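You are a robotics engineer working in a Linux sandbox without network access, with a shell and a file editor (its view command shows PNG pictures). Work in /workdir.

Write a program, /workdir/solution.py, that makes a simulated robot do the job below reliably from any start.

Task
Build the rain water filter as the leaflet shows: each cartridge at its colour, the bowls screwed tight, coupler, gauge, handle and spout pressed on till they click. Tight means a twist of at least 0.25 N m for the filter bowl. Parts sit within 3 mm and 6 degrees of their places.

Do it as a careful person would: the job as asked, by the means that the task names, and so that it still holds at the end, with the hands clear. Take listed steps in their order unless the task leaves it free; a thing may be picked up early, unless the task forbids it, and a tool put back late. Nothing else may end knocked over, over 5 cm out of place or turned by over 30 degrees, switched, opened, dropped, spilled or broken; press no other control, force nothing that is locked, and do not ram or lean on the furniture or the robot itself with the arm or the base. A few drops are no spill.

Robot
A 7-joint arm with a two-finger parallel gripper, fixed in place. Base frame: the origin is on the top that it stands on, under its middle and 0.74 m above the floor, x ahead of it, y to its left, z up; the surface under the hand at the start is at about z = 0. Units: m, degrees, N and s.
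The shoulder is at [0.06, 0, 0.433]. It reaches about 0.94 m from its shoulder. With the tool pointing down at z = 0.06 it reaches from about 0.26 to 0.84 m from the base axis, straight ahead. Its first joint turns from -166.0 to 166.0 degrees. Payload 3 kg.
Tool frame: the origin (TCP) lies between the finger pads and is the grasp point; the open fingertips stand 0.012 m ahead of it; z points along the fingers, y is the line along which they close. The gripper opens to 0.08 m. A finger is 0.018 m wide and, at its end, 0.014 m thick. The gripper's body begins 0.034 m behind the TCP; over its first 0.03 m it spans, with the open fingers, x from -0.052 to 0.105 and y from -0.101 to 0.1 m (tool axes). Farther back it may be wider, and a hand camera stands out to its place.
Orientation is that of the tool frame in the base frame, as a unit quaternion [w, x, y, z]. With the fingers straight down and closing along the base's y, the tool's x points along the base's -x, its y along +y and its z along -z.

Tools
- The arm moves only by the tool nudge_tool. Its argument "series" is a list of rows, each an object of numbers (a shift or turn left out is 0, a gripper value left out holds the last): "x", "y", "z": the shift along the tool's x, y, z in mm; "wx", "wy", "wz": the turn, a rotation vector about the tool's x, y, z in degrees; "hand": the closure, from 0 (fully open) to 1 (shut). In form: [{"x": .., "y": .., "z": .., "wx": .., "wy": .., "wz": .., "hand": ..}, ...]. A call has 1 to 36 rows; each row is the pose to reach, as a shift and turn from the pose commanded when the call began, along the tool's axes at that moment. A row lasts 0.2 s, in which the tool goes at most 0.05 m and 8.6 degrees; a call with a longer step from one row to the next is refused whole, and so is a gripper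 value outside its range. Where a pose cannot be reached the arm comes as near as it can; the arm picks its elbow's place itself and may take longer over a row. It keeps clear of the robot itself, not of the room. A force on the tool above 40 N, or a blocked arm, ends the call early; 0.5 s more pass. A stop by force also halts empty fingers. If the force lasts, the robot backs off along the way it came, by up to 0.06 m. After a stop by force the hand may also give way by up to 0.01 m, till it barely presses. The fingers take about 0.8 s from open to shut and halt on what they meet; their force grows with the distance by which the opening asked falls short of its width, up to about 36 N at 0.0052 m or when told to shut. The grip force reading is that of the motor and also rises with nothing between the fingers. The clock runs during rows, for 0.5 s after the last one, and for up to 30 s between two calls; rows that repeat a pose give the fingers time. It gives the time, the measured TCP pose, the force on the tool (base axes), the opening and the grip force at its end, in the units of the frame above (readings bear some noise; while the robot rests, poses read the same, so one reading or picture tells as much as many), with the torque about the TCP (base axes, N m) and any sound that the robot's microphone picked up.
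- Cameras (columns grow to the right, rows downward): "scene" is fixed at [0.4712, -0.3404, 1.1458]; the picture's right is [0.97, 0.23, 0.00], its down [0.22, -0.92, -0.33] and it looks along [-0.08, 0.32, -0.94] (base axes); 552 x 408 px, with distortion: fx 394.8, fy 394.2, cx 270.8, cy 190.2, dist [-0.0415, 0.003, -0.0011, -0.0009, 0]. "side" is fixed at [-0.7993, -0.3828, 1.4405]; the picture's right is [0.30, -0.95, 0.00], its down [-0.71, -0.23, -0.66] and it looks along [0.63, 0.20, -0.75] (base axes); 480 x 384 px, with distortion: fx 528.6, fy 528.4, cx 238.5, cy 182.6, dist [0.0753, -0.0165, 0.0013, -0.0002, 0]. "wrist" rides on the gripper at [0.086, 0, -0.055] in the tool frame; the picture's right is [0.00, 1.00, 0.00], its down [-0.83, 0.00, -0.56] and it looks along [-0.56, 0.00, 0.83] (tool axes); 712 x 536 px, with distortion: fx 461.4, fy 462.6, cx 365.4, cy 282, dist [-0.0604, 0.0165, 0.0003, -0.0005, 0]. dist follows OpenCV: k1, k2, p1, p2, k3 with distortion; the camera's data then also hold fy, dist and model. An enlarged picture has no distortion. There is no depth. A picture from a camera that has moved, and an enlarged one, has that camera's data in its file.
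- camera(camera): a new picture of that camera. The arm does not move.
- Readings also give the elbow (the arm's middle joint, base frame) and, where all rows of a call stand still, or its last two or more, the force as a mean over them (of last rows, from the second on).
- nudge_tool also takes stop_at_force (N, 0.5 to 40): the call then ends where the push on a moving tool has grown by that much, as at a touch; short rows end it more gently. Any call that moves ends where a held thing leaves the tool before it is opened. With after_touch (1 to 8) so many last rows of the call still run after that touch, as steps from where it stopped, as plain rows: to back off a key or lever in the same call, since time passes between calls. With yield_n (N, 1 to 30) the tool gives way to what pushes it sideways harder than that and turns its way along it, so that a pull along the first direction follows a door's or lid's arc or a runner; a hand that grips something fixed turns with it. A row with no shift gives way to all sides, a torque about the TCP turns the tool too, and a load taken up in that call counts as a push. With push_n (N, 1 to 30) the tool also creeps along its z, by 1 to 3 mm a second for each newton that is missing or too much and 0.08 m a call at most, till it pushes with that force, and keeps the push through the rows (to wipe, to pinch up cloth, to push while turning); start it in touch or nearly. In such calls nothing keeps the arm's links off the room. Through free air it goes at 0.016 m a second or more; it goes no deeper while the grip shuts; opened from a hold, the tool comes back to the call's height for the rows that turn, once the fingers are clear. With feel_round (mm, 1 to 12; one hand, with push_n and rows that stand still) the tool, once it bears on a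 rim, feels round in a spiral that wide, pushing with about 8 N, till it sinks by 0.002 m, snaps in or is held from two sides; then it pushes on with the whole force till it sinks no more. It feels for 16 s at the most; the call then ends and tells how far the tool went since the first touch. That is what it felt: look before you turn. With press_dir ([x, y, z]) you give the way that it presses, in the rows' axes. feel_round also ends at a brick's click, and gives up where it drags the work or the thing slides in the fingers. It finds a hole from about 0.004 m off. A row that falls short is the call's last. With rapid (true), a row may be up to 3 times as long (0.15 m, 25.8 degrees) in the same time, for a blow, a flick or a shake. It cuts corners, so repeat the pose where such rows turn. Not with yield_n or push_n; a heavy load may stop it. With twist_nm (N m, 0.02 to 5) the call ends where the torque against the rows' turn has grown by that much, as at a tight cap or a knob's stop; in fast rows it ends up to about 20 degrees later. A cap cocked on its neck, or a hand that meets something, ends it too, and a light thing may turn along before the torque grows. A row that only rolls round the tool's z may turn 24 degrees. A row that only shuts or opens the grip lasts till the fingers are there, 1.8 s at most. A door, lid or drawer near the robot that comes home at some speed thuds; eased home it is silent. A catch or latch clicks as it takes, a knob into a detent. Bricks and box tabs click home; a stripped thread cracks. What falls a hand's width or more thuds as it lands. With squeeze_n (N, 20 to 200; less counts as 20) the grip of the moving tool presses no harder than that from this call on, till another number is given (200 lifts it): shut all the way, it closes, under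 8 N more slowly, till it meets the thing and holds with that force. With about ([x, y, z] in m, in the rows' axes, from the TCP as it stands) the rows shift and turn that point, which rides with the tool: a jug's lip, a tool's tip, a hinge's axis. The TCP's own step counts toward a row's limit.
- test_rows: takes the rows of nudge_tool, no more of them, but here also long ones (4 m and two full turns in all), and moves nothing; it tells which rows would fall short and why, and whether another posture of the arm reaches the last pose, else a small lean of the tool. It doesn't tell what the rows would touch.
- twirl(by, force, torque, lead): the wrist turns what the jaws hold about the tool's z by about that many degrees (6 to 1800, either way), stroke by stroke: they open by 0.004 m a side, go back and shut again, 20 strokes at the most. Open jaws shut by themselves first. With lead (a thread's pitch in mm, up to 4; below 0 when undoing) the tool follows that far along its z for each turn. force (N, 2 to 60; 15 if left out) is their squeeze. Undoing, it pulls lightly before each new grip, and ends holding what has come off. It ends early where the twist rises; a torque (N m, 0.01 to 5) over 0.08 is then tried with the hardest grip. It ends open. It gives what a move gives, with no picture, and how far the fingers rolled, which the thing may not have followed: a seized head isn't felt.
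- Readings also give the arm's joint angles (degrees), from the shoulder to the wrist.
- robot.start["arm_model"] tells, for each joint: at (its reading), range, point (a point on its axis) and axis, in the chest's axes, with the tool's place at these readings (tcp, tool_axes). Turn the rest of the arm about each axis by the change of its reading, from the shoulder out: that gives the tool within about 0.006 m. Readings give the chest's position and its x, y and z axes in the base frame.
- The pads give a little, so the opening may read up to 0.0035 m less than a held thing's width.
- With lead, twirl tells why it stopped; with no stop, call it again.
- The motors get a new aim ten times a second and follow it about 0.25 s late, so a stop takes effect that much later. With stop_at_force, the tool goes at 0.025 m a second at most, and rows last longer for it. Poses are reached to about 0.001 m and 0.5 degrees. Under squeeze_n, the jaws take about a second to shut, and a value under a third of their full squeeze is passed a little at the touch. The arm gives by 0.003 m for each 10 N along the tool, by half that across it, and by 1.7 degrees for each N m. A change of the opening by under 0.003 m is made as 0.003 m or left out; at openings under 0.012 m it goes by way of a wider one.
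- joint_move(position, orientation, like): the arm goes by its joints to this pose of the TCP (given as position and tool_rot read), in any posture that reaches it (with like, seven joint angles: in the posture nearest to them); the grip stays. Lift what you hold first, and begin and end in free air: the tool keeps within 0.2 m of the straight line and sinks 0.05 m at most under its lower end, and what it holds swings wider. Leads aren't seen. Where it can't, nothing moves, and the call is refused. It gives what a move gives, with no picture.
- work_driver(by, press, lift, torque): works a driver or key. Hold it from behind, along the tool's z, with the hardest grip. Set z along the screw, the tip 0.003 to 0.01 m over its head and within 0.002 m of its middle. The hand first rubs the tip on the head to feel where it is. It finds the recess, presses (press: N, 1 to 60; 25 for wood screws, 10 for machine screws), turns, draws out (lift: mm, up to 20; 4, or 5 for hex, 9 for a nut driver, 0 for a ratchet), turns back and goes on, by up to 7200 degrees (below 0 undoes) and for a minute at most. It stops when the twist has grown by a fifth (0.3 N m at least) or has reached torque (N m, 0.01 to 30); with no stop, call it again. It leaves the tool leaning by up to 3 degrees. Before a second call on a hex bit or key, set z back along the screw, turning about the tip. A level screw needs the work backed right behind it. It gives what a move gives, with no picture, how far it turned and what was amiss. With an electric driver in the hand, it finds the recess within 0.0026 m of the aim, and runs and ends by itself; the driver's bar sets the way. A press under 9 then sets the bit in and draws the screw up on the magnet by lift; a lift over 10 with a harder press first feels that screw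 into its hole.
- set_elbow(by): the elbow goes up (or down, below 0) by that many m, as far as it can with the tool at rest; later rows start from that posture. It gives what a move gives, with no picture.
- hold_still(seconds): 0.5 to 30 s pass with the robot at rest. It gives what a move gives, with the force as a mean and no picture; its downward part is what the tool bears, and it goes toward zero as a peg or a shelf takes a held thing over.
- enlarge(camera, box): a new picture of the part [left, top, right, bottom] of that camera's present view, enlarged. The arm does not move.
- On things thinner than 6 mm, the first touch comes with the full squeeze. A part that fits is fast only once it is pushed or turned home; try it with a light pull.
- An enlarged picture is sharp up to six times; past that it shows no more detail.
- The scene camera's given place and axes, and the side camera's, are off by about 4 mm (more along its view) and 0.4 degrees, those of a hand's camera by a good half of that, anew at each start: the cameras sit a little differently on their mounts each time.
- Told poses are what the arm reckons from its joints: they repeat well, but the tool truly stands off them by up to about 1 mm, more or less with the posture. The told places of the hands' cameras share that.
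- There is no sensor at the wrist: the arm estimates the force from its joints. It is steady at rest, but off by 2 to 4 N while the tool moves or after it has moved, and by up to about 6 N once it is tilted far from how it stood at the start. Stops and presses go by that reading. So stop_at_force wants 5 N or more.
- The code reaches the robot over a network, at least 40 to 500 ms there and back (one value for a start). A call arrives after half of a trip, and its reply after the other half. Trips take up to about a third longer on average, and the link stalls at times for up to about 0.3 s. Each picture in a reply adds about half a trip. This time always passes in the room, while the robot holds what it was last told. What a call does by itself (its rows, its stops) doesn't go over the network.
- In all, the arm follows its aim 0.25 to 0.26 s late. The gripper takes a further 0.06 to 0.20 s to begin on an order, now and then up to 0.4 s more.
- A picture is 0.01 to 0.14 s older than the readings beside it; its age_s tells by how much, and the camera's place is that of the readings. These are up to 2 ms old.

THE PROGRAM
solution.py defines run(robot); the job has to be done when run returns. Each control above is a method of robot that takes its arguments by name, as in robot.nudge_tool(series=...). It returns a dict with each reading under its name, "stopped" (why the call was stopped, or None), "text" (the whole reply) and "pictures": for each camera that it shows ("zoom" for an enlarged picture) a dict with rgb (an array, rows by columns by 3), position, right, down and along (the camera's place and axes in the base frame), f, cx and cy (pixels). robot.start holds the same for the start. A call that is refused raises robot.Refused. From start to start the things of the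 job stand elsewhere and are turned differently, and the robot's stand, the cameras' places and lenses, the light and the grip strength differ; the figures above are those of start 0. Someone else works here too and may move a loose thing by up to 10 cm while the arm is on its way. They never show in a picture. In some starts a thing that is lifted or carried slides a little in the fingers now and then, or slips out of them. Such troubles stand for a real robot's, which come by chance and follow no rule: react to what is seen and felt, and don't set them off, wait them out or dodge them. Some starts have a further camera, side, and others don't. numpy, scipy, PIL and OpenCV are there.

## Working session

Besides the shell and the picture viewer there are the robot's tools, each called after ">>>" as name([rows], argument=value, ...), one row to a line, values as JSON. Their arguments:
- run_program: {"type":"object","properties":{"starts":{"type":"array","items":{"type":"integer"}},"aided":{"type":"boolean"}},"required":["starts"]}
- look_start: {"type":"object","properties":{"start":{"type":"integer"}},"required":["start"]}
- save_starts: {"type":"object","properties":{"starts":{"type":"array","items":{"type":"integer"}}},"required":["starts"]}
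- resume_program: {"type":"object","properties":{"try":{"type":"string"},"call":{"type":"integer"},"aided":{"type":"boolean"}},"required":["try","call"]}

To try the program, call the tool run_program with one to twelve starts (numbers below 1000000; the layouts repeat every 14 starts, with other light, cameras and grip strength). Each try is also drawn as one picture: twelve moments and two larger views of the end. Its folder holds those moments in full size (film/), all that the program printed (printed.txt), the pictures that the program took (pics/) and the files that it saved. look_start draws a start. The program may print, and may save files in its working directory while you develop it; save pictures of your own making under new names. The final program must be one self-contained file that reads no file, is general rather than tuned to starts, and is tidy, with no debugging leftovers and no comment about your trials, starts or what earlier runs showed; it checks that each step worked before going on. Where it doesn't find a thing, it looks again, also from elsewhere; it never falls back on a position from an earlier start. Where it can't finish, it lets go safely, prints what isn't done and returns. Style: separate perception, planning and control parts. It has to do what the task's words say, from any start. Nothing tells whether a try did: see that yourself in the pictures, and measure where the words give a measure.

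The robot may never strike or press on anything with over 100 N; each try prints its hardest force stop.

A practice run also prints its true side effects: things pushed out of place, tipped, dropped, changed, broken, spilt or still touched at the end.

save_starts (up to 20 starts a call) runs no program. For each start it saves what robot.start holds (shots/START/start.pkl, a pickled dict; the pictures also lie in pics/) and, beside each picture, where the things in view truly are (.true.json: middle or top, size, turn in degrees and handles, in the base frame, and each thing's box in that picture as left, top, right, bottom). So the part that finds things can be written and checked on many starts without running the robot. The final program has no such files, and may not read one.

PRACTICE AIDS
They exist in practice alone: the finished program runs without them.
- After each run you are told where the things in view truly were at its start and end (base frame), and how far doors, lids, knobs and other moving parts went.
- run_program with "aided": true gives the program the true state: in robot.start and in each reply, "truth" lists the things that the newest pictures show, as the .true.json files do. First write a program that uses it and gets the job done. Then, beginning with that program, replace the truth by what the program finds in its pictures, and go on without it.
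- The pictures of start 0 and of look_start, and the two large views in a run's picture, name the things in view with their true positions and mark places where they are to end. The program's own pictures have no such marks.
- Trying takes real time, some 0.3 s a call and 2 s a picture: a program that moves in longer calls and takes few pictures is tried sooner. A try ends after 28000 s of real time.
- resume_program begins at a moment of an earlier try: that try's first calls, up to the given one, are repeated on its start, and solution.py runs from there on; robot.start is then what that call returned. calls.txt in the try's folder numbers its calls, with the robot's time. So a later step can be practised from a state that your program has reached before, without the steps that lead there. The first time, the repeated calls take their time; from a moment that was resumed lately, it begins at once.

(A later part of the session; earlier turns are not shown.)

```bash
cd /workdir && cat src/i_hand.py src/j_work.py
```

```text
# ======================================================================================
# Control: the robot's calls, the handling of one part, and the job as a whole
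# ======================================================================================

class Setback(Exception):
    """A step has not gone as planned."""


class Refusal(Setback):
    """The robot has refused a call."""


class Bump(Setback):
    """The arm has met something where the air was thought to be free."""


class Hand:
    """The robot's calls, with its last readings and the sounds that it has heard."""

    GIVE_ALONG, GIVE_ACROSS = 0.0003, 0.00015  # how far the arm yields to each newton
    TOUCH, BUMP = 6.0, 11.0  # forces that end a move

    def __init__(self, robot):
        self.robot, self.reading, self.sounds = robot, robot.start, []

    def call(self, name, **arguments):
        try:
            reply = getattr(self.robot, name)(**arguments)
        except self.robot.Refused as refused:
            raise Refusal(f"{name} was refused: {refused}") from refused
        if "joint angles" in reply:
            self.reading = reply
        if reply.get("heard"):
            self.sounds.append(str(reply["heard"]))
        return reply

    @property
    def tool(self):
        return Pose.of_reading(self.reading)

    @property
    def q(self):
        return np.array(self.reading["joint angles"], float)

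    @property
    def gap(self):
        return self.reading["finger_gap"]

    @property
    def force(self):
        return np.array(self.reading["ft_force"], float)

    def heard(self, *sounds):
        return any(sound in heard for sound in sounds for heard in self.sounds)

    def rows(self, poses, origin=None):
        back = (origin or self.tool).inverse()
        return [dict(zip(("x", "y", "z", "wx", "wy", "wz"), map(float, [*(1000 * step.p), *rotation_vector(step.R)])))
                for step in (back @ pose for pose in poses)]

    def way(self, poses, length, angle=6.0):
        return [pose for start, end in zip([self.tool, *poses], poses) for pose in start.line_to(end, length, angle)]

    def can_follow(self, *poses):
        return not self.call("test_rows", series=self.rows(self.way(poses, 0.03, 15)[:36])).get("would fall short")

    def move(self, *poses, guard=BUMP, length=0.008):
        """Goes straight through some poses and stops at a rise in force; tells whether it got there."""
        way = self.way(poses, length)
        for first in range(0, len(way), 34):
            some = way[first:first + 34]
            if self.call("nudge_tool", series=self.rows(some + some[-1:]), stop_at_force=guard)["stopped"]:
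                return False
        distance, angle = self.tool.gap_to(poses[-1])
        return distance < 0.002 + guard * self.GIVE_ALONG and angle < 2.5

    def swing(self, arm, goal, halvings=2):
        """Goes to a posture by the joints, in pieces short enough for their way to be known."""
        start = self.q
        pieces = int(np.abs(goal - start)[:6].max() / 55) + 1
        for q in np.linspace(start, goal, pieces + 1)[1:]:
            pose = arm.tool(q)
            try:
                reply = self.call("joint_move", position=pose.p.tolist(), orientation=pose.quaternion(), like=q.tolist())
            except Refusal:
                if not (halvings and all(self.swing(arm, stop, halvings - 1) for stop in ((self.q + q) / 2, q))):
                    return False
            else:
                if reply["stopped"]:
                    raise Bump("the arm was stopped on its way")
        return True

    def open_to(self, gap):
        if abs(gap - self.gap) > 0.0015:
            self.call("nudge_tool", series=[{"hand": float(1 - gap / JAW_RANGE)}])

    def shut(self, squeeze=200.0):
        self.call("nudge_tool", series=[{"hand": 1.0}] * 3, squeeze_n=squeeze)

    def give(self, force):
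        """How far the arm yields to a force."""
        axis = self.tool.axis
        return self.GIVE_ACROSS * force + (self.GIVE_ALONG - self.GIVE_ACROSS) * axis * (axis @ force)

    def shift(self, by):
        """A short, slow shift of the aim, for work in touch."""
        self.call("nudge_tool", series=self.rows(self.way([self.tool.shifted(by)], 0.0011) + [self.tool.shifted(by)]))

    def press(self, free, limit, floor, done=lambda: False):
        """Presses straight down till the push stays at a limit, it is done, or the tool is at a floor.

        The force is reckoned from its reading in free air. Sideways force is given way to.
        """
        for _ in range(24):
            load, height = self.force - free, self.tool.p[2]
            if done() or height < floor:
                break
            sideways = load * (1, 1, 0) * max(1 - 3.0 / max(np.linalg.norm(load[:2]), 1e-6), 0)
            more = np.clip(limit + 1.0 - load[2], 0, 10)
            self.shift(self.give(0.7 * sideways - more * Z) if load[2] > 3 or load[2] + more > limit
                       else self.give(0.7 * sideways) - 0.002 * Z)
            if load[2] > limit - 3 and height - self.tool.p[2] < 0.0002:
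                break

    def feel_for_hole(self, push):
        """Feels round while it presses down; tells whether what it holds has sunk in or is held from two sides."""
        reply = self.call("nudge_tool", series=[{}] * 3, push_n=push, feel_round=4.0, press_dir=(-Z @ self.tool.R).tolist())
        return "sank" in (reply["stopped"] or "")

    def relax(self, free):
        """Takes the load off the tool."""
        for _ in range(3):
            if np.linalg.norm(self.force - free) > 4.0:
                self.shift(self.give(0.85 * (self.force - free)))

    def twist(self, start, axle, angle, lead=0.0, **stops):
        """Turns the aim from a pose clockwise about an upright axle, sinking by a lead each turn; tells if it was stopped."""
        arc = [start.turned(turn(Z, -part), axle).shifted(-Z * lead * part / 360) for part in steps(0, angle, 5.0)[1:]]
        return bool(self.call("nudge_tool", series=self.rows(arc, start), **stops)["stopped"])

    def picture(self):
        height, width = 536, 712
        return self.call("enlarge", camera="wrist", box=[0, 0, width, height])["pictures"]["zoom"]


class Worker:
    """Looks at things, and picks, carries and places one part at a time."""

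    def __init__(self, robot):
        self.hand, self.arm, self.scene = Hand(robot), Arm(robot.start), Scene()
        self.mount, self.cast = Pose(), (0.05, -0.005)
        self.held, self.grasp = None, None  # the part in the fingers, and how it sits there
        self.strikes = 0  # the setbacks since the fingers last shut on something
        self.way_back = []  # tool poses that lead back to free air
        self.shunned = []  # postures that have failed
        self.surprised = False  # whether the arm has met something since the table was last surveyed

    def planner(self, part=None):
        return Planner(self.arm, self.scene, part or self.held, self.shunned)

    def look(self):
        if self.held:
            self.held.pose = self.hand.tool @ self.grasp.pose.inverse()
        return View(self.hand.picture(), self.mount, self.cast, [(fingers(round(1000 * self.hand.gap)), self.hand.tool)])

    def go(self, posture):
        """Goes through free air to a posture."""
        carried = hand_points()
        if self.held:
            points = self.grasp.pose.inverse()(self.held.kind.shape.points(0.012))
            carried = np.concatenate([carried, points, points[::2] - sag(self.held.kind) * self.hand.tool.R[2]])
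        planner, arrived = self.planner(), False
        try:
            for attempt in range(3):
                stops = planner.route(self.hand.q, posture, carried, direct=attempt == 0)
                arrived = stops is not None and all(self.hand.swing(self.arm, stop) for stop in stops)
                if arrived or stops is None:
                    break
        except Bump:
            self.check_hold(True)
            self.way_back, self.surprised = [self.hand.tool.shifted(0.05 * Z)], True
            self.shunned.append(posture)
            self.retreat()
            raise
        self.check_hold()
        if not arrived:
            self.shunned.append(posture)
            raise Setback("no way there")

    def look_at(self, point, distance, seen_from=()):
        """A view of a point from about a distance, unlike those from some earlier camera poses; or None."""
        for reach in (1.0, 1.25, 1.6):
            posture = self.planner().viewpoint(point, reach * distance, self.hand.q, seen_from)
            if posture is not None:
                with contextlib.suppress(Setback):
                    self.go(posture)
                    return self.look()
        return None

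    def enter(self, station):
        """Goes to the top of a station, and makes sure that the arm can get down from there."""
        self.go(station.posture)
        self.way_back = [station.top]
        if not self.hand.can_follow(station.above if self.held else station.aside, station.tool, *station.work):
            self.shunned.append(station.posture)
            raise Setback("the arm cannot get down there")

    def advance(self, *poses):
        """Moves among the things, where nothing should be met."""
        arrived = self.hand.move(*poses)
        self.check_hold()
        if not arrived:
            self.shunned.append(self.hand.q)
            raise Setback("something is in the way")

    def retreat(self):
        """Goes back to free air. A part that holds the hand back is let go."""
        way, start, self.way_back = self.way_back, self.hand.tool, []
        if not way or self.hand.move(*way, guard=25.0, length=0.012):
            return
        up = self.hand.tool.shifted(Z * max(way[-1].p[2] - self.hand.tool.p[2], 0.02))
        if not self.hand.move(up, guard=25.0) and self.held and self.hand.tool.p[2] < start.p[2] + 0.008:
            self.check_hold()
            self.let_go()
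            self.way_back = [self.hand.tool.ahead(-0.02), up]
            self.retreat()
            raise Setback("it is held fast")

    def check_hold(self, stopped=False):
        """Makes sure that the held part is still there. After a stop the fingers get the time to close on nothing."""
        if self.held and stopped:
            self.hand.call("hold_still", seconds=1.0)
        if self.held and self.hand.gap < 0.4 * self.grasp.width:
            part, self.held = self.held, None
            self.scene.lose(part, self.hand.tool.p * (1, 1, 0))
            raise Setback("it has slipped out of the fingers")

    def sight(self, part, station, views):
        """The station for the part as some views show it, the newest last."""
        views = [view for view in views if self.scene.shows(view, part)]
        if not views:
            return station
        pose = self.scene.find_again(views, part, len(views) == 1)
        if pose is None:
            self.scene.lose(part, part.centre)
            raise Setback("it is not where it was")
        part.pose = pose
        pose = part.kind.nearest(pose, station.pose)
        distance, angle = pose.gap_to(station.pose)
        tool, grasp = pose @ station.grasp.pose, station.grasp
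        if distance > 0.012 or angle > 12 or (distance > 0.002 and np.isinf(self.planner(part).hand_costs(
                tool.R[None], tool.p[None], grasp.opening, min(grasp.slack, PICK_SLACK))[0])):
            raise Setback("it lies otherwise than it seemed")
        return station.at(pose)

    def grip(self, part, station):
        """Shuts the fingers on the part, which they centre between them."""
        grasp = station.grasp
        self.hand.shut()
        if not 0.7 * grasp.width - 0.001 < self.hand.gap < grasp.width + 0.003:
            gap = self.hand.gap
            self.hand.open_to(grasp.opening)
            self.shunned.append(self.hand.q)
            raise Setback(f"the fingers closed to {1000 * gap:.0f} mm")
        off = station.tool.inverse()(self.hand.tool.p)
        self.held, self.grasp, self.strikes = part, grasp.moved_to(grasp.pose @ Pose(off * (1, 0, 1))), 0

    def pick(self, part, station):
        """Takes the part and lifts it to free air."""
        grasp = station.grasp
        self.hand.open_to(grasp.opening)
        if not any(self.scene.in_sight(pose @ CAMERA, part) for pose in (station.top, station.aside.shifted(0.04 * Z))):
            view = self.look_at(part.centre, 0.25)
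            station = self.sight(part, station, [view] if view else [])
        self.enter(station)
        first = self.look()
        station = self.sight(part, station, [first])
        tips = station.aside(fingers(round(1000 * grasp.opening)).corners)[:, 2].min()
        clear = np.clip(part.pose(part.kind.shape.corners)[:, 2].max() + 0.012 - tips, 0.03, station.rise)
        self.advance(station.top, station.aside.shifted(clear * Z))
        station = self.sight(part, station, [first, self.look()])
        self.way_back = [station.aside, station.top]
        if grasp.slack:
            self.advance(station.aside.shifted(clear * Z), station.tool.shifted(0.005 * Z))
            if not self.hand.move(station.tool.shifted(-0.0005 * Z), guard=Hand.TOUCH, length=0.001):
                self.hand.shift(0.0003 * Z)
        else:
            self.advance(station.aside.shifted(clear * Z), station.aside, station.tool)
        self.grip(part, station)
        self.scene.note_socket(part)
        part.fixed, self.way_back = False, [station.above, station.top]
        self.hand.move(station.tool.shifted(0.022 * Z), guard=32.0)
        self.retreat()
        self.check_hold()

    def look_at_held(self):
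        """A view, from which the held part's place in the fingers is brought up to date."""
        view, tool, part = self.look(), self.hand.tool, self.held
        fit = fit_held(view, part, tool)
        if fit.support > Scene.LIKELY:
            part.pose = fit.pose
            self.grasp = self.grasp.moved_to(fit.pose.inverse() @ tool)
        view.hand.append(part.body)
        return view

    def hover(self, station, height, locate):
        """Brings the held part to a height over its goal, which views locate; returns the station as corrected."""
        self.enter(station)
        views, planned = [], station
        for attempt in range(5):
            views.append(self.look_at_held())
            goal = self.held.kind.nearest(locate(views[-2:]), planned.pose)
            station = planned.at(goal, self.grasp.in_line_with(planned.grasp, self.held.kind))
            distance, angle = station.tool.gap_to(planned.tool)
            if distance > 0.015 or angle > 10:
                raise Setback("it has shifted in the fingers")
            aim = station.tool.shifted(Z * min(height, station.rise))
            self.way_back = [station.above, station.top]
            distance, angle = self.hand.tool.gap_to(aim)
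            self.advance(*[station.above] * (attempt == 0), aim)
            if attempt and distance < 0.0015 and angle < 1.2:
                break
        return station

    def let_go(self, opening=None):
        part, self.held = self.held, None
        part.pose = self.hand.tool @ self.grasp.pose.inverse()
        self.hand.open_to(opening or self.grasp.opening)

    def release(self, station, opening=None):
        """Lets go of the held part where it is, and goes back to free air."""
        self.let_go(opening)
        aside = self.hand.tool.ahead(-station.back)
        self.way_back = [aside, aside.shifted(Z * station.rise)]
        self.retreat()

    def lower(self, station, height, locate):
        """Lowers the held part from a height over its goal till it touches.

        Returns the station as corrected, the force in free air, and how far the part may have slid down unseen:
        of a bowl, the camera sees little but the sides.
        """
        unseen = (self.held.kind is BOWL) * abs(station.pose.axis[2]) * sag(BOWL)
        station = self.hover(station, height + unseen, locate)
        free = self.hand.force
        self.hand.sounds.clear()
        self.hand.move(station.tool.shifted(-0.003 * Z), guard=Hand.TOUCH, length=0.001 + unseen / 40)
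        self.check_hold()
        return station, free, unseen

    def put_down(self, station):
        """Sets the held part on the table, or into its hole."""
        part, depth = self.held, max(self.scene.level(station.pose.p[None])[0] - station.pose.p[2], 0.0)
        station, free, unseen = self.lower(station, depth + 0.015, lambda views: station.pose)
        if depth > 0.008 and self.hand.tool.p[2] > station.tool.p[2] + 0.006:
            self.hand.feel_for_hole(8.0)
        self.hand.relax(free)
        if self.hand.tool.p[2] > station.tool.p[2] + 0.006 + unseen:
            self.surprised = True
            raise Setback("the place for it is taken")
        self.release(station)
        part.pose = station.pose
        if part.kind.leans(part.pose):
            self.scene.lose(part, part.centre)

    def lay_down(self):
        """Lowers the held part right where the hand is, till it meets something, and lets it go."""
        start = self.hand.tool
        self.hand.move(start.shifted(-Z * start.p[2]), guard=Hand.TOUCH)
        self.let_go()
        self.way_back = [start]

    def rake(self, part, station):
        """Cages a small part in the bore of the held coupler and draws it along the station's work."""
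        def locate(views):
            fit = self.scene.fit_resting(views, part.kind, part.pose, (part, self.held))
            part.pose = fit.pose if fit.support > Scene.SURE else part.pose
            return station.pose.shifted(part.centre - centre)

        centre = part.centre
        entry = self.hover(station, 0.0, locate)
        way = [entry.tool.shifted(pose.p - station.tool.p) for pose in station.work]
        way_in, way_out = way[:len(way) // 2], way[len(way) // 2:]
        for pose in way_in:
            self.way_back.insert(0, self.hand.tool)
            self.advance(pose)
        if not self.hand.move(way_out[0], guard=Hand.TOUCH, length=0.001):
            way_out = [pose.shifted(Z * (self.hand.tool.p[2] + 0.0005 - pose.p[2])) for pose in way_out]
        self.hand.move(*way_out[1:], length=0.004)
        drawn = (self.hand.tool.p - way_out[0].p) * (1, 1, 0)
        part.pose, part.doubtful = part.pose.shifted(drawn - RAKE_PLAY * unit(drawn)), True
        left = way_in[:int(np.argmin([pose.gap_to(self.hand.tool)[0] for pose in way_out[::-1]]))]
        self.way_back = [self.hand.tool.shifted(Z * (RAKE_ABOVE + RAKE_BELOW)), *left[::-1], entry.tool, entry.above]
        self.retreat()
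        self.check_hold()

    def push(self, part, station):
        """Pushes a loose part along the station's work with the shut fingers. It has to be looked for afterwards."""
        self.hand.open_to(0.0)
        self.enter(station)
        self.way_back = [station.aside, station.top]
        self.advance(station.aside.shifted(0.01 * Z))
        self.hand.move(station.aside, station.tool, guard=Hand.TOUCH, length=0.002)
        self.hand.move(*station.work[-1:], length=0.004)
        self.scene.lose(part, self.hand.tool.p * (1, 1, 0))
        back = self.hand.tool.shifted(0.006 * unit(station.tool.p - station.work[-1].p))
        self.way_back = [back, back.shifted(Z * station.rise)]
        self.retreat()

    def come_to(self, station, kind, locate, height=0.0):
        """Brings the open hand to a height over a station at the manifold; returns the station as corrected."""
        self.hand.open_to(station.grasp.opening)
        self.enter(station)
        station = station.at(kind.nearest(locate([self.look()]), station.pose))
        self.way_back = [station.aside, station.top]
        self.advance(station.top, station.aside.shifted(height * Z), station.tool.shifted(height * Z))
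        return station

    def clicked(self):
        return self.hand.heard("snap", "click")

    def drive_home(self, seat, home, free):
        """Presses till the tool is at a height, with a click if the seat has one; tells whether that came about."""
        done = False
        for push in seat.pushes:
            if not done:
                self.hand.press(free, push, home - 0.006, lambda: self.clicked() and self.hand.tool.p[2] < home + 0.001)
                done = self.clicked() if seat.clicks else self.hand.tool.p[2] < home + 0.002
        self.hand.relax(free)
        return done

    def insert(self, seat, station, locate):
        """Sets the held part into its seat and presses it home; tells whether it is felt or heard to be there."""
        depth = seat.depth - seat.proud
        station, free, unseen = self.lower(station, depth + 0.008, locate)
        hand, home = self.hand, station.tool.p[2]
        entered = home + depth - 0.0025
        if hand.tool.p[2] > entered:
            hand.press(free, min(seat.pushes[0], 10.0), entered)
        if hand.tool.p[2] > entered and not self.clicked():
            sank = hand.feel_for_hole(max(0.8 * seat.pushes[0], 8.0))
            self.check_hold()
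            self.look_at_held()
            off = self.held.pose.p - station.pose.p
            high = off[2] > depth + sank * unseen - 0.002 and hand.tool.p[2] > entered + 0.0005
            if not self.clicked() and (high or np.linalg.norm(off[:2]) > 0.005):
                hand.relax(free)
                raise Setback("it does not go in")
        done = self.drive_home(seat, home, free)
        if seat.clicks and not done:
            raise Setback("it does not click")
        self.release(station)
        return done

    def press_again(self, seat, part, station, locate):
        """Grips a part that may sit high in its seat and presses it hard; tells whether it is felt or heard to be home."""
        station = self.come_to(station, part.kind, locate)
        self.grip(part, station)
        free = self.hand.force
        self.hand.sounds.clear()
        self.hand.press(free, seat.pushes[-1], station.tool.p[2] - seat.depth, self.clicked)
        self.hand.relax(free)
        self.release(station)
        return self.clicked() or not seat.clicks

    def hang_seal(self, station, locate):
        """Sets the held seal on top of its boss, and lets it go so that it hangs round the boss."""
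        station, free, _ = self.lower(station, 0.026, locate)
        if self.hand.tool.p[2] > station.tool.p[2] + 0.005:
            raise Setback("it does not get down to the boss")
        self.hand.relax(free)
        self.release(station, 0.009)

    def press_seal(self, seat, station, locate):
        """Slides a seal down its boss with the fingertips; tells whether they got down to its seat."""
        station = self.come_to(station, SEAL, locate, seat.depth + 0.006)
        free = self.hand.force
        self.hand.move(station.tool.shifted(-0.001 * Z), guard=Hand.TOUCH, length=0.001)
        done = self.drive_home(seat, station.tool.p[2], free)
        self.way_back = [station.above, station.top]
        self.retreat()
        return done

    def tighten(self, axle):
        """Turns the gripped bowl on by single degrees; tells whether it then stands against a firm twist."""
        self.hand.shut()
        for _ in range(14):
            self.hand.twist(self.hand.tool, axle, 1.2)
            if self.hand.reading["torque"][2] > TIGHT:
                return True
        return False

    def screw(self, station, locate):
        """Turns a bowl down its thread with a light grip, stroke by stroke; tells whether it has come tight."""
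        hand, stroke, tight = self.hand, 15 * len(station.work), False
        station = self.come_to(station, BOWL, locate)
        axle = station.pose.p
        for _ in range(1400 // stroke):
            if hand.tool.gap_to(station.tool)[0] > 0.0008:
                self.advance(station.tool)
            hand.shut(20.0)
            if abs(hand.gap - station.grasp.width) > 0.004:
                hand.open_to(station.grasp.opening)
                raise Setback("the fingers do not find the bowl")
            tight = hand.twist(station.tool, axle, stroke, THREAD_PITCH, twist_nm=0.5) and self.tighten(axle)
            angle = station.tool.gap_to(hand.tool)[1]
            hand.open_to(station.grasp.opening)
            hand.twist(station.tool.turned(turn(Z, -angle), axle), axle, -angle, THREAD_PITCH)
            if tight:
                break
        self.retreat()
        return tight
```

```bash
cd /workdir && cat src/k_job.py
```

```text
class Job(Worker):
    """Surveys the table, and builds the parts in as the leaflet orders."""

    TRIES = 12  # setbacks that one seat may have
    SEEN_HOME = 0.004  # a part that is seen to sit higher than this is not home

    def __init__(self, robot):
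        super().__init__(robot)
        self.labels = {}  # the shade of the colour label at each cartridge's seat
        self.begun, self.built = {}, {}  # the parts that are in their seats, and those that are known to be home
        self.felt = set()  # the seats at which the part was felt or heard to go home
        self.setbacks = collections.Counter()

    def sweep(self, radius=0.5, height=0.78, bearings=(-105, -70, -35, 0, 35, 70, 105)):
        """Views straight down from high up, all round the robot's front."""
        views = []
        for angle in sorted(bearings, reverse=self.hand.q[0] > 0):
            out = heading(angle)
            camera = Pose(self.arm.shoulder * (1, 1, 0) + radius * out + height * Z, np.column_stack([np.cross(out, Z), -out, -Z]))
            posture, cost = self.planner().best_posture([camera @ CAMERA.inverse()])
            with contextlib.suppress(Setback):
                if cost < 2.0:
                    self.go(posture)
                    views.append(self.look())
        return views

    def views_of(self, points, distance):
        """Views of some points, each from another side."""
        views = []
        for point in points:
            view = self.look_at(point, distance, [view.pose for view in views])
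            views += [view] if view else []
        return views

    def survey(self):
        self.hand.call("nudge_tool", series=self.hand.rows(self.hand.way([self.hand.tool.shifted(0.12 * Z)], 0.03)))
        views = self.sweep()
        self.cast = colour_cast(views)
        for view in views:
            view.adjust(self.mount, self.cast)
        if not self.scene.find_furniture(views):
            views += self.sweep(0.42, 0.7, (-120, -85, -50, -15, 15, 50, 85, 120))
            if not self.scene.find_furniture(views):
                raise Setback("the manifold, the rack, the block of fittings or the leaflet is not to be seen")
        near = self.views_of([self.scene.manifold.pose((x, 0, DECK)) for x in (0.1, -0.1, 0.05, -0.05, 0.0)], 0.3)
        near += self.views_of([self.scene.of(HOLDER)[0].centre] * 2, 0.33)
        self.mount = self.scene.calibrate(near, views)
        self.labels = dict(zip(CARTRIDGE_SEATS, self.scene.label_shades(near)))
        self.scene.find_parts(views + near)
        self.search()

    def confirm(self):
        """Looks from near by at the parts that far views have left in doubt, and drops those that are not there."""
        for part in [thing for thing in self.scene.things if thing.doubtful]:
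            view = self.look_at(part.centre, 0.27, part.seen_from[-3:]) if part.doubtful else None
            part.seen_from += [view.pose] if view else []
            for thing in [thing for thing in self.scene.things if view and thing.doubtful]:
                if thing is part or (self.scene.in_sight(view.pose, thing) and view.pixel_size(thing.centre) < 0.0008):
                    self.scene.confirm(view, thing)

    def search_about(self, place, distances):
        views = []
        for distance in distances:
            view = self.look_at(place, distance, [view.pose for view in views]) if self.scene.missing() else None
            if view:
                views.append(view)
                self.scene.refresh(views)
        self.confirm()

    def search(self):
        """Looks for the parts that are missing: about where they were lost, then from high up, then place by place."""
        if self.surprised:
            self.surprised = False
            self.scene.refresh(self.sweep())
        self.confirm()
        while self.scene.lost_at:
            self.search_about(self.scene.lost_at.pop(), (0.36, 0.42))
        if self.scene.missing():
            self.scene.refresh(self.sweep())
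            self.confirm()
        places = np.array([self.arm.shoulder * (1, 1, 0) + radius * heading(angle)
                           for radius, step in ((0.25, 45), (0.5, 30), (0.75, 22)) for angle in range(-135, 136, step)])
        for place in places[self.scene.on_table(places, 0.0)]:
            self.search_about(place, (0.42,))

    def place_of(self, seat):
        place = self.scene.manifold.pose @ seat.pose
        return swivelled(SPOUT, place) if seat.kind is SPOUT else place

    def goal_of(self, seat):
        """The pose in which a part is let go at its seat."""
        return self.place_of(seat).shifted(Z * seat.proud)

    def locator(self, seat, pose):
        """What tells from views where a pose at a seat lies."""
        under = self.built[CARTRIDGE_SEATS[PLUG_SEATS.index(seat)]] if seat.kind is PLUG else self.scene.manifold
        return lambda views: self.scene.correction(views, under, pose.p, self.held) @ pose

    def part_for(self, seat):
        """The loose part for a seat: the cartridge of its colour, or else the one that is nearest."""
        if seat.kind in self.scene.missing() or self.surprised:
            self.search()
        elif not self.held:
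            self.confirm()
        loose = [thing for thing in self.scene.of(seat.kind) if not thing.fixed]
        if not loose or (seat.kind is CARTRIDGE and CARTRIDGE in self.scene.missing()):
            raise Setback("it is not to be found")
        if seat.kind is CARTRIDGE:
            seats = sorted((other for other in self.labels if other not in self.built), key=self.labels.get)
            return sorted(loose, key=lambda thing: thing.shade)[seats.index(seat)]
        if self.held in loose:
            return self.held
        loose.sort(key=lambda thing: np.linalg.norm(thing.centre - self.place_of(seat).p))
        return loose[self.setbacks[seat] // 3 % len(loose)]

    def set_aside(self):
        """Puts the held part on the table."""
        station = self.planner().put_down(self.grasp)
        if station is None:
            raise Setback("there is no way to put it down")
        self.put_down(station)

    def draw_out(self, part, seat):
        """Draws a small part that the hand cannot get at into the open; tells whether there was a way to."""
        for rake in [rake for rake in self.scene.of(COUPLER) if not rake.fixed and part.kind in (PLUG, STRAINER)]:
            transfer = self.planner(part).raking(self.goal_of(seat), rake)
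            if transfer:
                self.pick(rake, transfer.pick)
                self.rake(part, transfer.place)
                self.set_aside()
                return True
        return False

    def move_away(self, part, point, limit):
        """Moves a loose part away from a point, if that costs less than a limit; tells whether it has."""
        transfer = self.planner(part).out_of_the_way(point, limit)
        if transfer:
            self.pick(part, transfer.pick)
            self.put_down(transfer.place)
        return transfer is not None

    def push_out(self, part, seat=None):
        """Pushes a part that the hand cannot take into the open; tells whether there was a way to."""
        station = self.planner(part).pushing(seat and self.goal_of(seat))
        if station:
            self.push(part, station)
        return station is not None

    def make_room(self, part, seat):
        """Moves away one of the loose parts that keep the hand from another; tells whether there was one."""
        def free_without(others):
            planner = Planner(self.arm, self.scene, part, self.shunned, others)
            return planner.next_transfer(self.goal_of(seat))[0] or planner.pushing(self.goal_of(seat))

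        near = [other for other in self.scene.things if other.kind in PARTS and not other.fixed and other is not part
                and np.linalg.norm(other.centre - part.centre) < 0.14 + other.kind.shape.size]
        if not (near and free_without(near)):
            return False
        for other in sorted(near, key=lambda other: -np.linalg.norm((other.centre - part.centre)[:2])):
            fewer = [one for one in near if one is not other]
            near = fewer if fewer and free_without(fewer) else near
        return any(self.move_away(other, part.centre, 10.0) for other in near)

    def hemmed_in(self):
        """The small parts that would be hard to get at by the time of their turn, each with a seat; the outer ones first."""
        found = []
        for seat, before in ((PLUG_SEATS[1], CARTRIDGE_SEATS), (STRAINER_SEAT, BOWL_SEATS)):
            later = self.scene.with_things([Thing(other.kind, self.place_of(other), True) for other in before])
            found += [(part, seat) for part in self.scene.of(seat.kind)
                      if Planner(self.arm, later, part).next_transfer(self.goal_of(seat))[1] > 5.0]
        return sorted(found, key=lambda pair: -np.linalg.norm((pair[0].centre - self.arm.shoulder)[:2]))

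    def clear_pockets(self):
        """Moves the parts that are hemmed in to the open table, while the manifold is still bare."""
        moved = []
        for _ in range(8):
            if self.held:
                self.set_aside()
            self.search()
            found = [(part, seat) for part, seat in self.hemmed_in() if part not in moved]
            part = next((part for part, _ in found if self.move_away(part, part.centre, 6.0)), None)
            moved.append(part)
            if part is None and not any(self.draw_out(*pair) for pair in found):
                break

    def bring(self, seat):
        """Gets the part for a seat into the fingers, by way of the table if need be; returns the station at the seat."""
        goal = self.goal_of(seat)
        for _ in range(5):
            part = self.part_for(seat)
            if self.held:
                station = self.held is part and self.grasp.inserts and self.planner().reach([self.grasp], part.kind.alike(goal))
                if station and station.cost < 7 and self.strikes % 4 < 3:
                    return station
                self.set_aside()
                continue
            transfer, _ = self.planner(part).next_transfer(goal)
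            if transfer:
                self.pick(part, transfer.pick)
                if np.linalg.norm(transfer.place.pose.p - goal.p) < 1e-6:
                    return transfer.place
                self.put_down(transfer.place)
            elif not (self.push_out(part, seat) or self.make_room(part, seat) or self.draw_out(part, seat) or self.push_out(part)):
                part.doubtful = True
                del self.shunned[:len(self.shunned) // 2 + 1]
                raise Setback("the hand cannot get at it")
        raise Setback("it does not come upright")

    def is_home(self, seat):
        """Whether the part in a seat was felt or heard to go home, and is seen there. It is lost if no view shows it."""
        part, place, views, heights = self.begun[seat], self.place_of(seat), [], []
        for attempt in range(3):
            view = self.look_at(part.centre, 0.22, [view.pose for view in views]) if attempt else self.look()
            views += [view] if view else []
            height = view and self.scene.height_at(view, part, place, seat.depth)
            heights += [] if height is None else [max(height, 0.0)]
            if heights and (min(heights) < self.SEEN_HOME or seat not in self.felt):
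                break
        if not heights:
            self.felt.discard(seat)
            self.scene.lose(self.begun.pop(seat), part.centre)
            raise Setback("it is not at its seat")
        part.pose = place.shifted(Z * min(heights))
        return seat in self.felt and min(heights) < self.SEEN_HOME

    def set_in(self, seat):
        """Brings a part to its seat; tells whether that has made it fast, as far as the hand can feel or hear."""
        station = self.bring(seat)
        part, locate = self.held, self.locator(seat, self.goal_of(seat))
        try:
            if seat.kind is SEAL:
                self.hang_seal(station, locate)
                return False
            return self.insert(seat, station, locate) and seat.kind is not BOWL
        finally:
            if self.held is None and part in self.scene.things:
                part.pose, part.fixed, self.begun[seat] = self.goal_of(seat), True, part

    def make_fast(self, seat):
        """Presses or screws home the part that sits in a seat; tells whether the hand felt or heard it get there."""
        part, place = self.begun[seat], self.place_of(seat)
        planner = self.planner(part)
        if seat.kind is SEAL:
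            station = planner.reach(SEAL_PRESSES, SEAL.alike(place))
        elif seat.kind is BOWL:
            station = planner.screwing(place)
        else:
            station = planner.reach([grasp for grasp in grasps(part.kind) if grasp.inserts], part.kind.alike(part.pose))
        if station is None:
            raise Setback("the hand cannot get at it in its seat")
        locate = self.locator(seat, station.pose)
        self.shunned.append(station.posture)
        if seat.kind is SEAL:
            return self.press_seal(seat, station, locate)
        return self.screw(station, locate) if seat.kind is BOWL else self.press_again(seat, part, station, locate)

    def note_seated(self):
        """Counts the loose parts that have come to sit in a seat of theirs as set in."""
        for seat, part in itertools.product(self.open_step(), self.scene.things):
            if part.kind is seat.kind and not part.fixed and part is not self.held and seat not in self.begun:
                place = self.place_of(seat)
                pose = part.kind.nearest(part.pose, place)
                off = pose.p - place.p
                if np.linalg.norm(off[:2]) < 0.005 and abs(off[2]) < seat.depth + 0.02 and pose.axis[2] > 0.98:
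                    part.pose, part.fixed, self.begun[seat] = pose, True, part

    def build(self, seat):
        """Builds a part in at a seat. One that will not go home is taken out and set in anew."""
        if seat not in self.begun and (seat.kind in self.scene.missing() or self.surprised):
            self.search()
        self.note_seated()
        if seat in self.begun and seat not in self.felt and seat.kind is not SEAL and self.setbacks[seat] % 3 == 2:
            self.begun.pop(seat).fixed = False
        if seat not in self.begun and self.set_in(seat):
            self.felt.add(seat)
        if not self.is_home(seat):
            if self.held:
                self.set_aside()
            if self.make_fast(seat):
                self.felt.add(seat)
            if not self.is_home(seat):
                raise Setback("it is not yet home")
        self.built[seat] = self.begun.pop(seat)
        self.built[seat].pose = self.place_of(seat)

    def open_seats(self):
        return [seat for step in LEAFLET for seat in step if seat not in self.built]

    def open_step(self):
        """The seats that are still open in the leaflet's first step that has any."""
        step = next(step for step in LEAFLET if any(seat not in self.built for seat in step))
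        return [seat for seat in step if seat not in self.built]

    def next_seat(self):
        """The seat to do now: of the bosses, those near the robot first. One with many setbacks has to wait."""
        seats = self.open_step()
        if seats[0].kind in (SEAL, CARTRIDGE, PLUG, BOWL):
            seats.sort(key=lambda seat: np.linalg.norm((self.place_of(seat).p - self.arm.shoulder)[:2]))
        return min(seats, key=lambda seat: self.setbacks[seat] // 5)

    def attempt(self, name, action, *arguments):
        """Tries a step; after a setback the hand is back in free air."""
        try:
            action(*arguments)
            return True
        except Setback as setback:
            print(f"{name}: {setback}")
            self.strikes += 1
            with contextlib.suppress(Setback):
                self.retreat()
                self.check_hold()
            return False

    def work(self):
        if not self.labels:
            if not any(self.attempt("survey", self.survey) for _ in range(3)):
                return
            any(self.attempt("clearing", self.clear_pockets) for _ in range(4))
        while self.open_seats():
            seat = self.next_seat()
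            if self.attempt(seat.name, self.build, seat):
                self.shunned.clear()
            else:
                self.setbacks[seat] += 1
                if self.setbacks[seat] >= self.TRIES:
                    break

    def finish(self):
        """Puts down what is still held, leaves the hand clear, and tells what is not done."""
        for _ in range(3):
            if self.held:
                self.attempt("putting down", self.set_aside)
        if self.held:
            self.attempt("letting go", self.lay_down)
        self.attempt("withdrawing", self.retreat)
        undone = [seat.name for seat in self.open_seats()]
        print("Not done: " + ", ".join(undone) if undone else "The filter is built.")


def run(robot):
    job = Job(robot)
    try:
        job.work()
    finally:
        job.finish()
```

```bash
cd /workdir && sed -n 1,300p src/h_plan.py
```

```text
# ======================================================================================
# Planning: free space, grasps, postures and routes
# ======================================================================================

class Space:
    """The tops of all things as height maps, grown sideways by a few margins."""

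    CELL, CORNER, CELLS = 0.002, np.array([-0.6, -1.2]), (1200, 1000)
    MARGINS = np.array([0.002, 0.004, 0.008, 0.014, 0.024, 0.036])

    def __init__(self, scene, but=()):
        heights = np.zeros(self.CELLS, np.float32)
        if scene.table is not None:  # far beyond the table's edge, anything may stand
            heights[:] = 2.0
            cv2.fillConvexPoly(heights, np.int32(self.cells(scene.table)[::-1]).T, 0.0)
            cv2.circle(heights, self.cells(np.zeros(3))[::-1], int(0.64 / self.CELL), 0.0, -1)
        cv2.circle(heights, self.cells(POLE)[::-1], int(0.05 / self.CELL), 2.0, -1)
        for thing in scene.things:
            if thing not in but:
                points = thing.pose(thing.kind.shape.points(0.0014))
                np.maximum.at(heights, self.cells(points), points[:, 2].astype(np.float32))
        self.maps = []
        for growth in np.diff(self.MARGINS, prepend=0):
            size = 2 * round(growth / self.CELL) + 1
            heights = cv2.dilate(heights, cv2.getStructuringElement(cv2.MORPH_ELLIPSE, (size, size)))
            self.maps.append(heights)

    def cells(self, points):
        return tuple(np.clip((points[..., axis] - float(self.CORNER[axis])) / self.CELL + 0.5, 0,
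                             self.CELLS[1 - axis] - 1).astype(np.int32) for axis in (1, 0))

    def sunk(self, points, level):
        """How deep the deepest of some points (..., n, 3) lies in the things, grown by a margin."""
        return (self.maps[level][self.cells(points)] - points[..., 2]).max(-1)

    def room(self, points, above=1.0):
        """The greatest margin that sets of points (m, n, 3) keep sideways, and a share of it above things."""
        rows, columns = self.cells(points)
        cells, heights = rows * self.CELLS[1] + columns, points[..., 2]
        room, free = np.zeros(len(points)), np.arange(len(points))
        for tops, margin in zip(self.maps, self.MARGINS):
            free = free[(heights[free] - tops.take(cells[free])).min(1) > above * margin]
            room[free] = margin
        return room


def placed(points, R, p):
    """Points (n, 3) at each of many poses: (m, n, 3)."""
    return np.float32(points) @ np.float32(R).transpose(0, 2, 1) + np.float32(p)[:, None]


def stacked(poses):
    return np.array([pose.R for pose in poses]), np.array([pose.p for pose in poses])


def narrowness(room, least, weight):
    """A cost that grows as the room shrinks, and is infinite below the least."""
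    return np.where(room < least, np.inf, weight / np.maximum(room, least) - weight / Space.MARGINS[-1])


class Grasp:
    """A way to hold or touch a part: the tool's pose in the part's frame, and the width between the fingers.

    The slack is how far the fingertips may reach below the tops of things that they are meant to touch at a seat.
    """

    def __init__(self, pose, width, cost=0.0, opening=None, slack=0.0, carries=True, inserts=True):
        self.pose, self.width, self.cost, self.slack, self.carries = pose, width, cost, slack, carries
        self.opening = min(round(0.008 + 1.1 * width, 3), JAW_RANGE) if opening is None else opening
        self.pitch = angle_between(pose.axis, -Z)
        self.inserts = inserts and self.pitch < 91  # whether the fingers stay clear of the seat when the part goes home

    def moved_to(self, pose):
        return Grasp(pose, self.width, self.cost, self.opening, self.slack, inserts=self.inserts)

    def in_line_with(self, other, kind):
        """This grasp, in the frame of that twin of the part in which it is most like another."""
        return self.moved_to(kind.nearest(self.pose.inverse(), other.pose.inverse()).inverse())


def tips_at(point, pitch):
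    """The tool's pose, pitched from straight down, that has the lowest edge of its fingertips at a point."""
    R = turn(Y, 180 + pitch)
    return Pose(point - R @ (-0.009 * np.sign(pitch), 0, FINGER_TIP), R)


# A seal is taken by its wall, so that it stays round, or by its faces if it stands on edge.
# It is pressed down by two fingers astride the boss.
SEAL_GRASPS = [Grasp(tips_at(np.array([0.003 * np.sign(pitch), side * 0.027, 0]), pitch), 0.0046, abs(pitch) / 15,
                     slack=0.022, inserts=abs(pitch) < 20)
               for side in (-1, 1) for pitch in (0, -15, 15, -30, 30, -45, 45)]
SEAL_GRASPS += [Grasp(Pose((0.0274, 0, 0.00225), turn(Z, swing) @ np.column_stack([-side * Y, side * Z, -X])).ahead(-0.004),
                      0.0045, 1.0 + abs(swing) / 100, inserts=False)
                for side in (-1, 1) for swing in range(-60, 61, 30)]
SEAL_PRESSES = [Grasp(tips_at(0.0045 * Z, pitch), 0.052, opening=0.052, slack=0.022, carries=False)
                for pitch in range(-45, 46, 15)]
BOWL_TURNS = [Grasp(Pose(0.113 * Z, turn(Y, 180 + pitch)), 0.0586, abs(pitch) / 20, opening=0.068, carries=False)
              for pitch in range(-45, 46, 15)]
PUSHES = [Grasp(tips_at(0 * Z, pitch), 0.0, opening=0.0, slack=0.0001, carries=False) for pitch in range(-60, 61, 15)]
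PICK_SLACK = 0.003
RAKE_ABOVE, RAKE_BELOW = 0.006, 0.012  # where the coupler's mouth is, from the top of a part, as it comes and as it draws
RAKE_PLAY = 0.004  # how far the part lags behind in the coupler's bore


def pinches(kind, start, end, width, R):
    """(cost, pose) for the tool axes R, with a grip's line between the pads and the hand clear of the part."""
    line = np.linspace(start, end, 15) / 1000
    length, found = np.linalg.norm(line[-1] - line[0]), []
    tips = fingers(round(width + 1.5)).points(0.003) @ R.T
    tips, hand = np.concatenate([tips, tips - 0.0012 * Z]), HAND.points(0.008) @ R.T
    for back in (0.0, 0.003, 0.006, 0.010):
        x, _, z = np.moveaxis((line - line[:, None]) @ R + back * Z, -1, 0)
        pinched = length * ((np.abs(x) < 0.008) & (z > -0.005) & (z < FINGER_TIP)).mean(1)
        costs = 1 - pinched / min(length, 0.016) + 20 * np.linalg.norm(line - line.mean(0), axis=1) + 25 * back
        for index in np.argsort(costs)[:15 if length < 0.015 else 8]:
            pose = Pose(line[index], R).ahead(-back)
            if (pinched[index] >= min(0.006, 0.6 * length) and kind.shape.distance(tips + pose.p).min() > 0.0003
                    and kind.shape.distance(hand + pose.p).min() > 0.003):
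                found.append((costs[index] + 4.0 * (kind is SPOUT and foot_hidden(kind, pose, width)), pose))
                break
    return found


def foot_hidden(kind, tool, width):
    """Whether the hand's camera would see next to nothing of the lower end of a part that is held from a pose."""
    points, normals, _ = kind.shape.surface(0.004)
    camera = tool @ CAMERA
    points = points[(points[:, 2] < 0.045) & (((camera.p - points) * normals).sum(1) > 0)]
    seen = (np.abs(unit(points - camera.p) @ camera.R[:, 1]) < 0.47) & ~kind.shape.hides(points, camera.p)
    back = tool.inverse()
    return (seen & ~fingers(round(width)).hides(back(points), back(camera.p))).sum() < 0.4 * len(points) - 1


@functools.cache
def grasps(kind):
    """The grasps of a part: its grips at every pitch at which the hand stays clear of it."""
    if kind is SEAL:
        return SEAL_GRASPS
    found = []
    for (start, end, width, closings, grip_cost), pitch in itertools.product(GRIPS[kind], range(-165, 181, 15)):
        for closing in closings[:1 if kind.round else None]:
            for cost, pose in pinches(kind, start, end, width, turn(Z, closing) @ turn(Y, 180 + pitch)):
                too_low = pose(fingers(round(width)).corners)[:, 2].min() < kind.stem - 0.001
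                found += [Grasp(Pose(R=turn(Z, other - closing)) @ pose, width / 1000, grip_cost + cost, inserts=not too_low)
                          for other in (closings if kind.round else [closing])]
    return found


def sag(kind):
    """How far a part may slide down in the fingers while it is carried."""
    return min(0.5 * kind.shape.size, 0.035)


def swivelled(kind, pose):
    """A pose, turned about its axis by the least that keeps the part off the arm's foot."""
    poses = (pose @ Pose(R=turn(Z, angle)) for angle in sorted(range(-45, 46, 5), key=abs))
    return next((other for other in poses
                 if np.linalg.norm(other(kind.shape.points(0.004)) - FOOT, axis=1).min() > FOOT_RADIUS + 0.007), pose)


class Station:
    """A tool pose among the things, with ways down to it from a posture in free air.

    The empty hand comes by way of the pose aside, a hand that holds the part by way of the pose above.
    The work is what the tool does there: further poses that it goes through.
    """

    def __init__(self, grasp, pose, back=0.0, rise=0.0, work=()):
        self.grasp, self.pose, self.back, self.rise, self.work = grasp, pose, back, rise, list(work)
        self.tool = pose @ grasp.pose
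        self.aside, self.above = self.tool.ahead(-back), self.tool.shifted(Z * rise)
        self.top = self.aside.shifted(Z * rise)
        self.posture, self.cost = None, np.inf

    def at(self, pose, grasp=None):
        """The same station for the part at another pose."""
        station = Station(grasp or self.grasp, pose, self.back, self.rise)
        station.posture = self.posture
        return station


class Transfer:
    """One pick and one place of a part with the same grasp."""

    def __init__(self, pick, place):
        self.pick, self.place = pick, place
        self.cost = pick.grasp.cost + pick.cost + place.cost


class Options:
    """The tool poses of some grasps (rows) at some poses of a part (columns), with their costs as far as known.

    The moves are those that the tool is to make from there, as transforms of the base frame.
    """

    def __init__(self, planner, some_grasps, poses, wanted=True, moves=(), slack=np.inf):
        self.planner, self.grasps, self.poses, self.moves = planner, some_grasps, poses, moves
        (grasp_R, grasp_p), (part_R, part_p) = stacked([grasp.pose for grasp in some_grasps]), stacked(poses)
        self.R, self.p = part_R @ grasp_R[:, None], np.einsum("pij,gj->gpi", part_R, grasp_p) + part_p
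        openings = np.array([grasp.opening for grasp in some_grasps])
        self.hand_costs = np.zeros(self.p.shape[:2]) + np.where(wanted, 0.0, np.inf).reshape(-1, 1)
        slack = min(some_grasps[0].slack, slack)
        for move, opening in itertools.product([Pose(), *moves], np.unique(openings)):
            some = (openings == opening)[:, None] & (self.hand_costs < np.inf)
            costs = planner.hand_costs(move.R @ self.R[some], move(self.p[some]), opening, slack)
            self.hand_costs[some] = np.maximum(self.hand_costs[some], costs)
        self.costs, self.stations = self.hand_costs.copy(), {}

    def best(self, row):
        """The cheapest station of a grasp if that is settled; else one more of them is worked out."""
        cell = row, self.costs[row].argmin()
        if cell in self.stations:
            return self.stations[cell]
        station = self.stations[cell] = self.planner.station(self.grasps[row], self.poses[cell[1]], self.moves)
        alike = ((self.R * self.R[cell]).sum((2, 3)) > 2.9) & (np.linalg.norm(self.p - self.p[cell], axis=-1) < 0.03)
        self.costs[alike] = np.maximum(self.costs, self.hand_costs + 0.9 * min(station.cost, 4.0))[alike]
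        station.cost += self.hand_costs[cell]
        for known, other in self.stations.items():
            self.costs[known] = other.cost
        return None


def cheapest(options, limit=14.0):
    """The stations, one from each set of options, that share a grasp and cost the least; or None."""
    own = np.array([grasp.cost for grasp in options[0].grasps])
    for _ in range(150):
        totals = own + sum(some.costs.min(1) for some in options)
        if totals.min() > limit:
            break
        stations = list(itertools.takewhile(bool, (some.best(totals.argmin()) for some in options)))
        if len(stations) == len(options):
            return stations
    return None


class Planner:
    """Chooses grasps, postures and routes in the scene as it is now. The part in question is no obstacle."""

    def __init__(self, arm, scene, part=None, shunned=(), ignored=()):
        self.arm, self.scene, self.part, self.space = arm, scene, part, Space(scene, (part, *ignored))
        self.shunned = shunned  # postures that have failed
        self.random = scene.random
        self.free_air = 0.15 if scene.of(SPOUT) else 0.2  # no thing in an unknown place is this high
        ball = unit(np.array([v for v in itertools.product((-1, -0.4, 0, 0.4, 1), repeat=3) if max(map(abs, v)) == 1]))
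        self.ball = ball[ball[:, 2] < 0.1][::2]

    def arm_room(self, q, tool_points):
        """The room that the links keep from the things, and the wrist and points on the tool from the robot itself."""
        origins, rotations = self.arm.frames(q)
        middles = np.stack([origins[:, link] + rotations[:, link] @ np.array(middle) / 1000 for link, middle, _ in ARM_BALLS], 1)
        radii = np.array([radius for _, _, radius in ARM_BALLS]) / 1000
        room = self.space.room((middles[:, :, None] + radii[:, None, None] * self.ball).reshape(len(q), -1, 3))
        points = np.float32(np.hstack([placed(tool_points, rotations[:, -1], origins[:, -1]), middles[:, WRIST_BALLS]]))
        radii = np.concatenate([np.zeros(len(tool_points)), radii[WRIST_BALLS]])
        room = np.minimum(room, (np.linalg.norm(points - FOOT, axis=-1) - radii).min(1) - FOOT_RADIUS)
        shoulder, axle = origins[:, 0], 0.07 * rotations[:, 1, :, 2]
        for start, end, radius in ((shoulder - 0.25 * Z, shoulder, 0.06), (shoulder - axle, shoulder + axle, 0.058),
                                   (shoulder, origins[:, 2], 0.06)):
            arms, span = points - np.float32(start[:, None]), np.float32(end - start)[:, None]
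            share = np.clip((arms * span).sum(-1, keepdims=True) / (span * span).sum(-1, keepdims=True), 0, 1)
            room = np.minimum(room, (np.linalg.norm(arms - share * span, axis=-1) - radii).min(1) - radius - SELF_MARGIN)
        return room

    def posture_costs(self, q):
        """Low for an upright elbow, a plain wrist, and joints well inside their ranges."""
        margin = self.arm.margin(q)
        straight_wrist = np.maximum(1 - np.abs(q[:, 5]) / 20, 0) * np.abs(np.sin(np.radians(q[:, 4])))
        costs = ((np.abs(q[:, 2]) + np.abs(q[:, 4])) / 150 + np.maximum(12 - margin, 0) ** 2 / 60 + straight_wrist
                 + np.maximum(50 - q[:, 3], 0) ** 2 / 200 + np.maximum(-45 - q[:, 1], 0) / 20)
        for failed in self.shunned:
            costs += 2 * np.maximum(1 - np.abs(q - failed).max(1) / 40, 0)
        return np.where(margin > 2.5, costs, np.inf)

    def hand_costs(self, R, p, gap, slack=0.0):
        """What tilt and narrowness cost at tool poses; infinite where the hand does not fit."""
        costs = 1.2 * (1 + R[:, 2, 2]) + 0.006 * np.degrees(np.arccos(np.clip(-R[:, 2, 2], -1, 1))) + 3 * np.abs(R[:, 2, 1])
        wrist = np.linalg.norm(p - R[:, :, 2] * self.arm.FLANGE.p[2] - self.arm.shoulder, axis=1)
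        costs[(R[:, 2, 2] > 0.1) | (np.abs(R[:, 2, 1]) > 0.55) | (wrist > 0.8)] = np.inf
        jaws = fingers(round(1000 * gap))
        for points, lift, above, least, weight in ((HAND.points(0.04), 0.0, 0.7, 0.004, 0.0),
                                                   (jaws.points(0.004), slack, 0.0, 0.002, 0.005),
                                                   (HAND.points(0.008), 0.0, 0.7, 0.004, 0.005)):
            some = np.flatnonzero(costs < np.inf)
            for chunk in np.array_split(some, 1 + len(some) // 200):
                room = self.space.room(placed(points, R[chunk], p[chunk] + lift * Z), above)
                costs[chunk] += narrowness(room, least, weight)
        return costs

    def best_posture(self, way, extra=lambda q: 0.0, carried=np.zeros((0, 3))):
        """The posture at the first of some tool poses from which the arm follows them best, and its cost."""
        first = self.arm.postures(way[0], 4.0)
        costs = self.posture_costs(first)
        first = q = first[costs < np.inf]
        costs, traced = costs[costs < np.inf], [q]
        for pose in [pose for start, end in zip(way, way[1:]) for pose in start.line_to(end, 0.04, 12)]:
            q, there = self.arm.follow(q, pose)
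            costs = np.where(there & (np.abs(q - traced[-1]).max(1) < 30), np.maximum(costs, self.posture_costs(q)), np.inf)
            traced.append(q)
        costs = costs + extra(first)
        some = np.argsort(costs)[:min(24, np.isfinite(costs).sum())]
```

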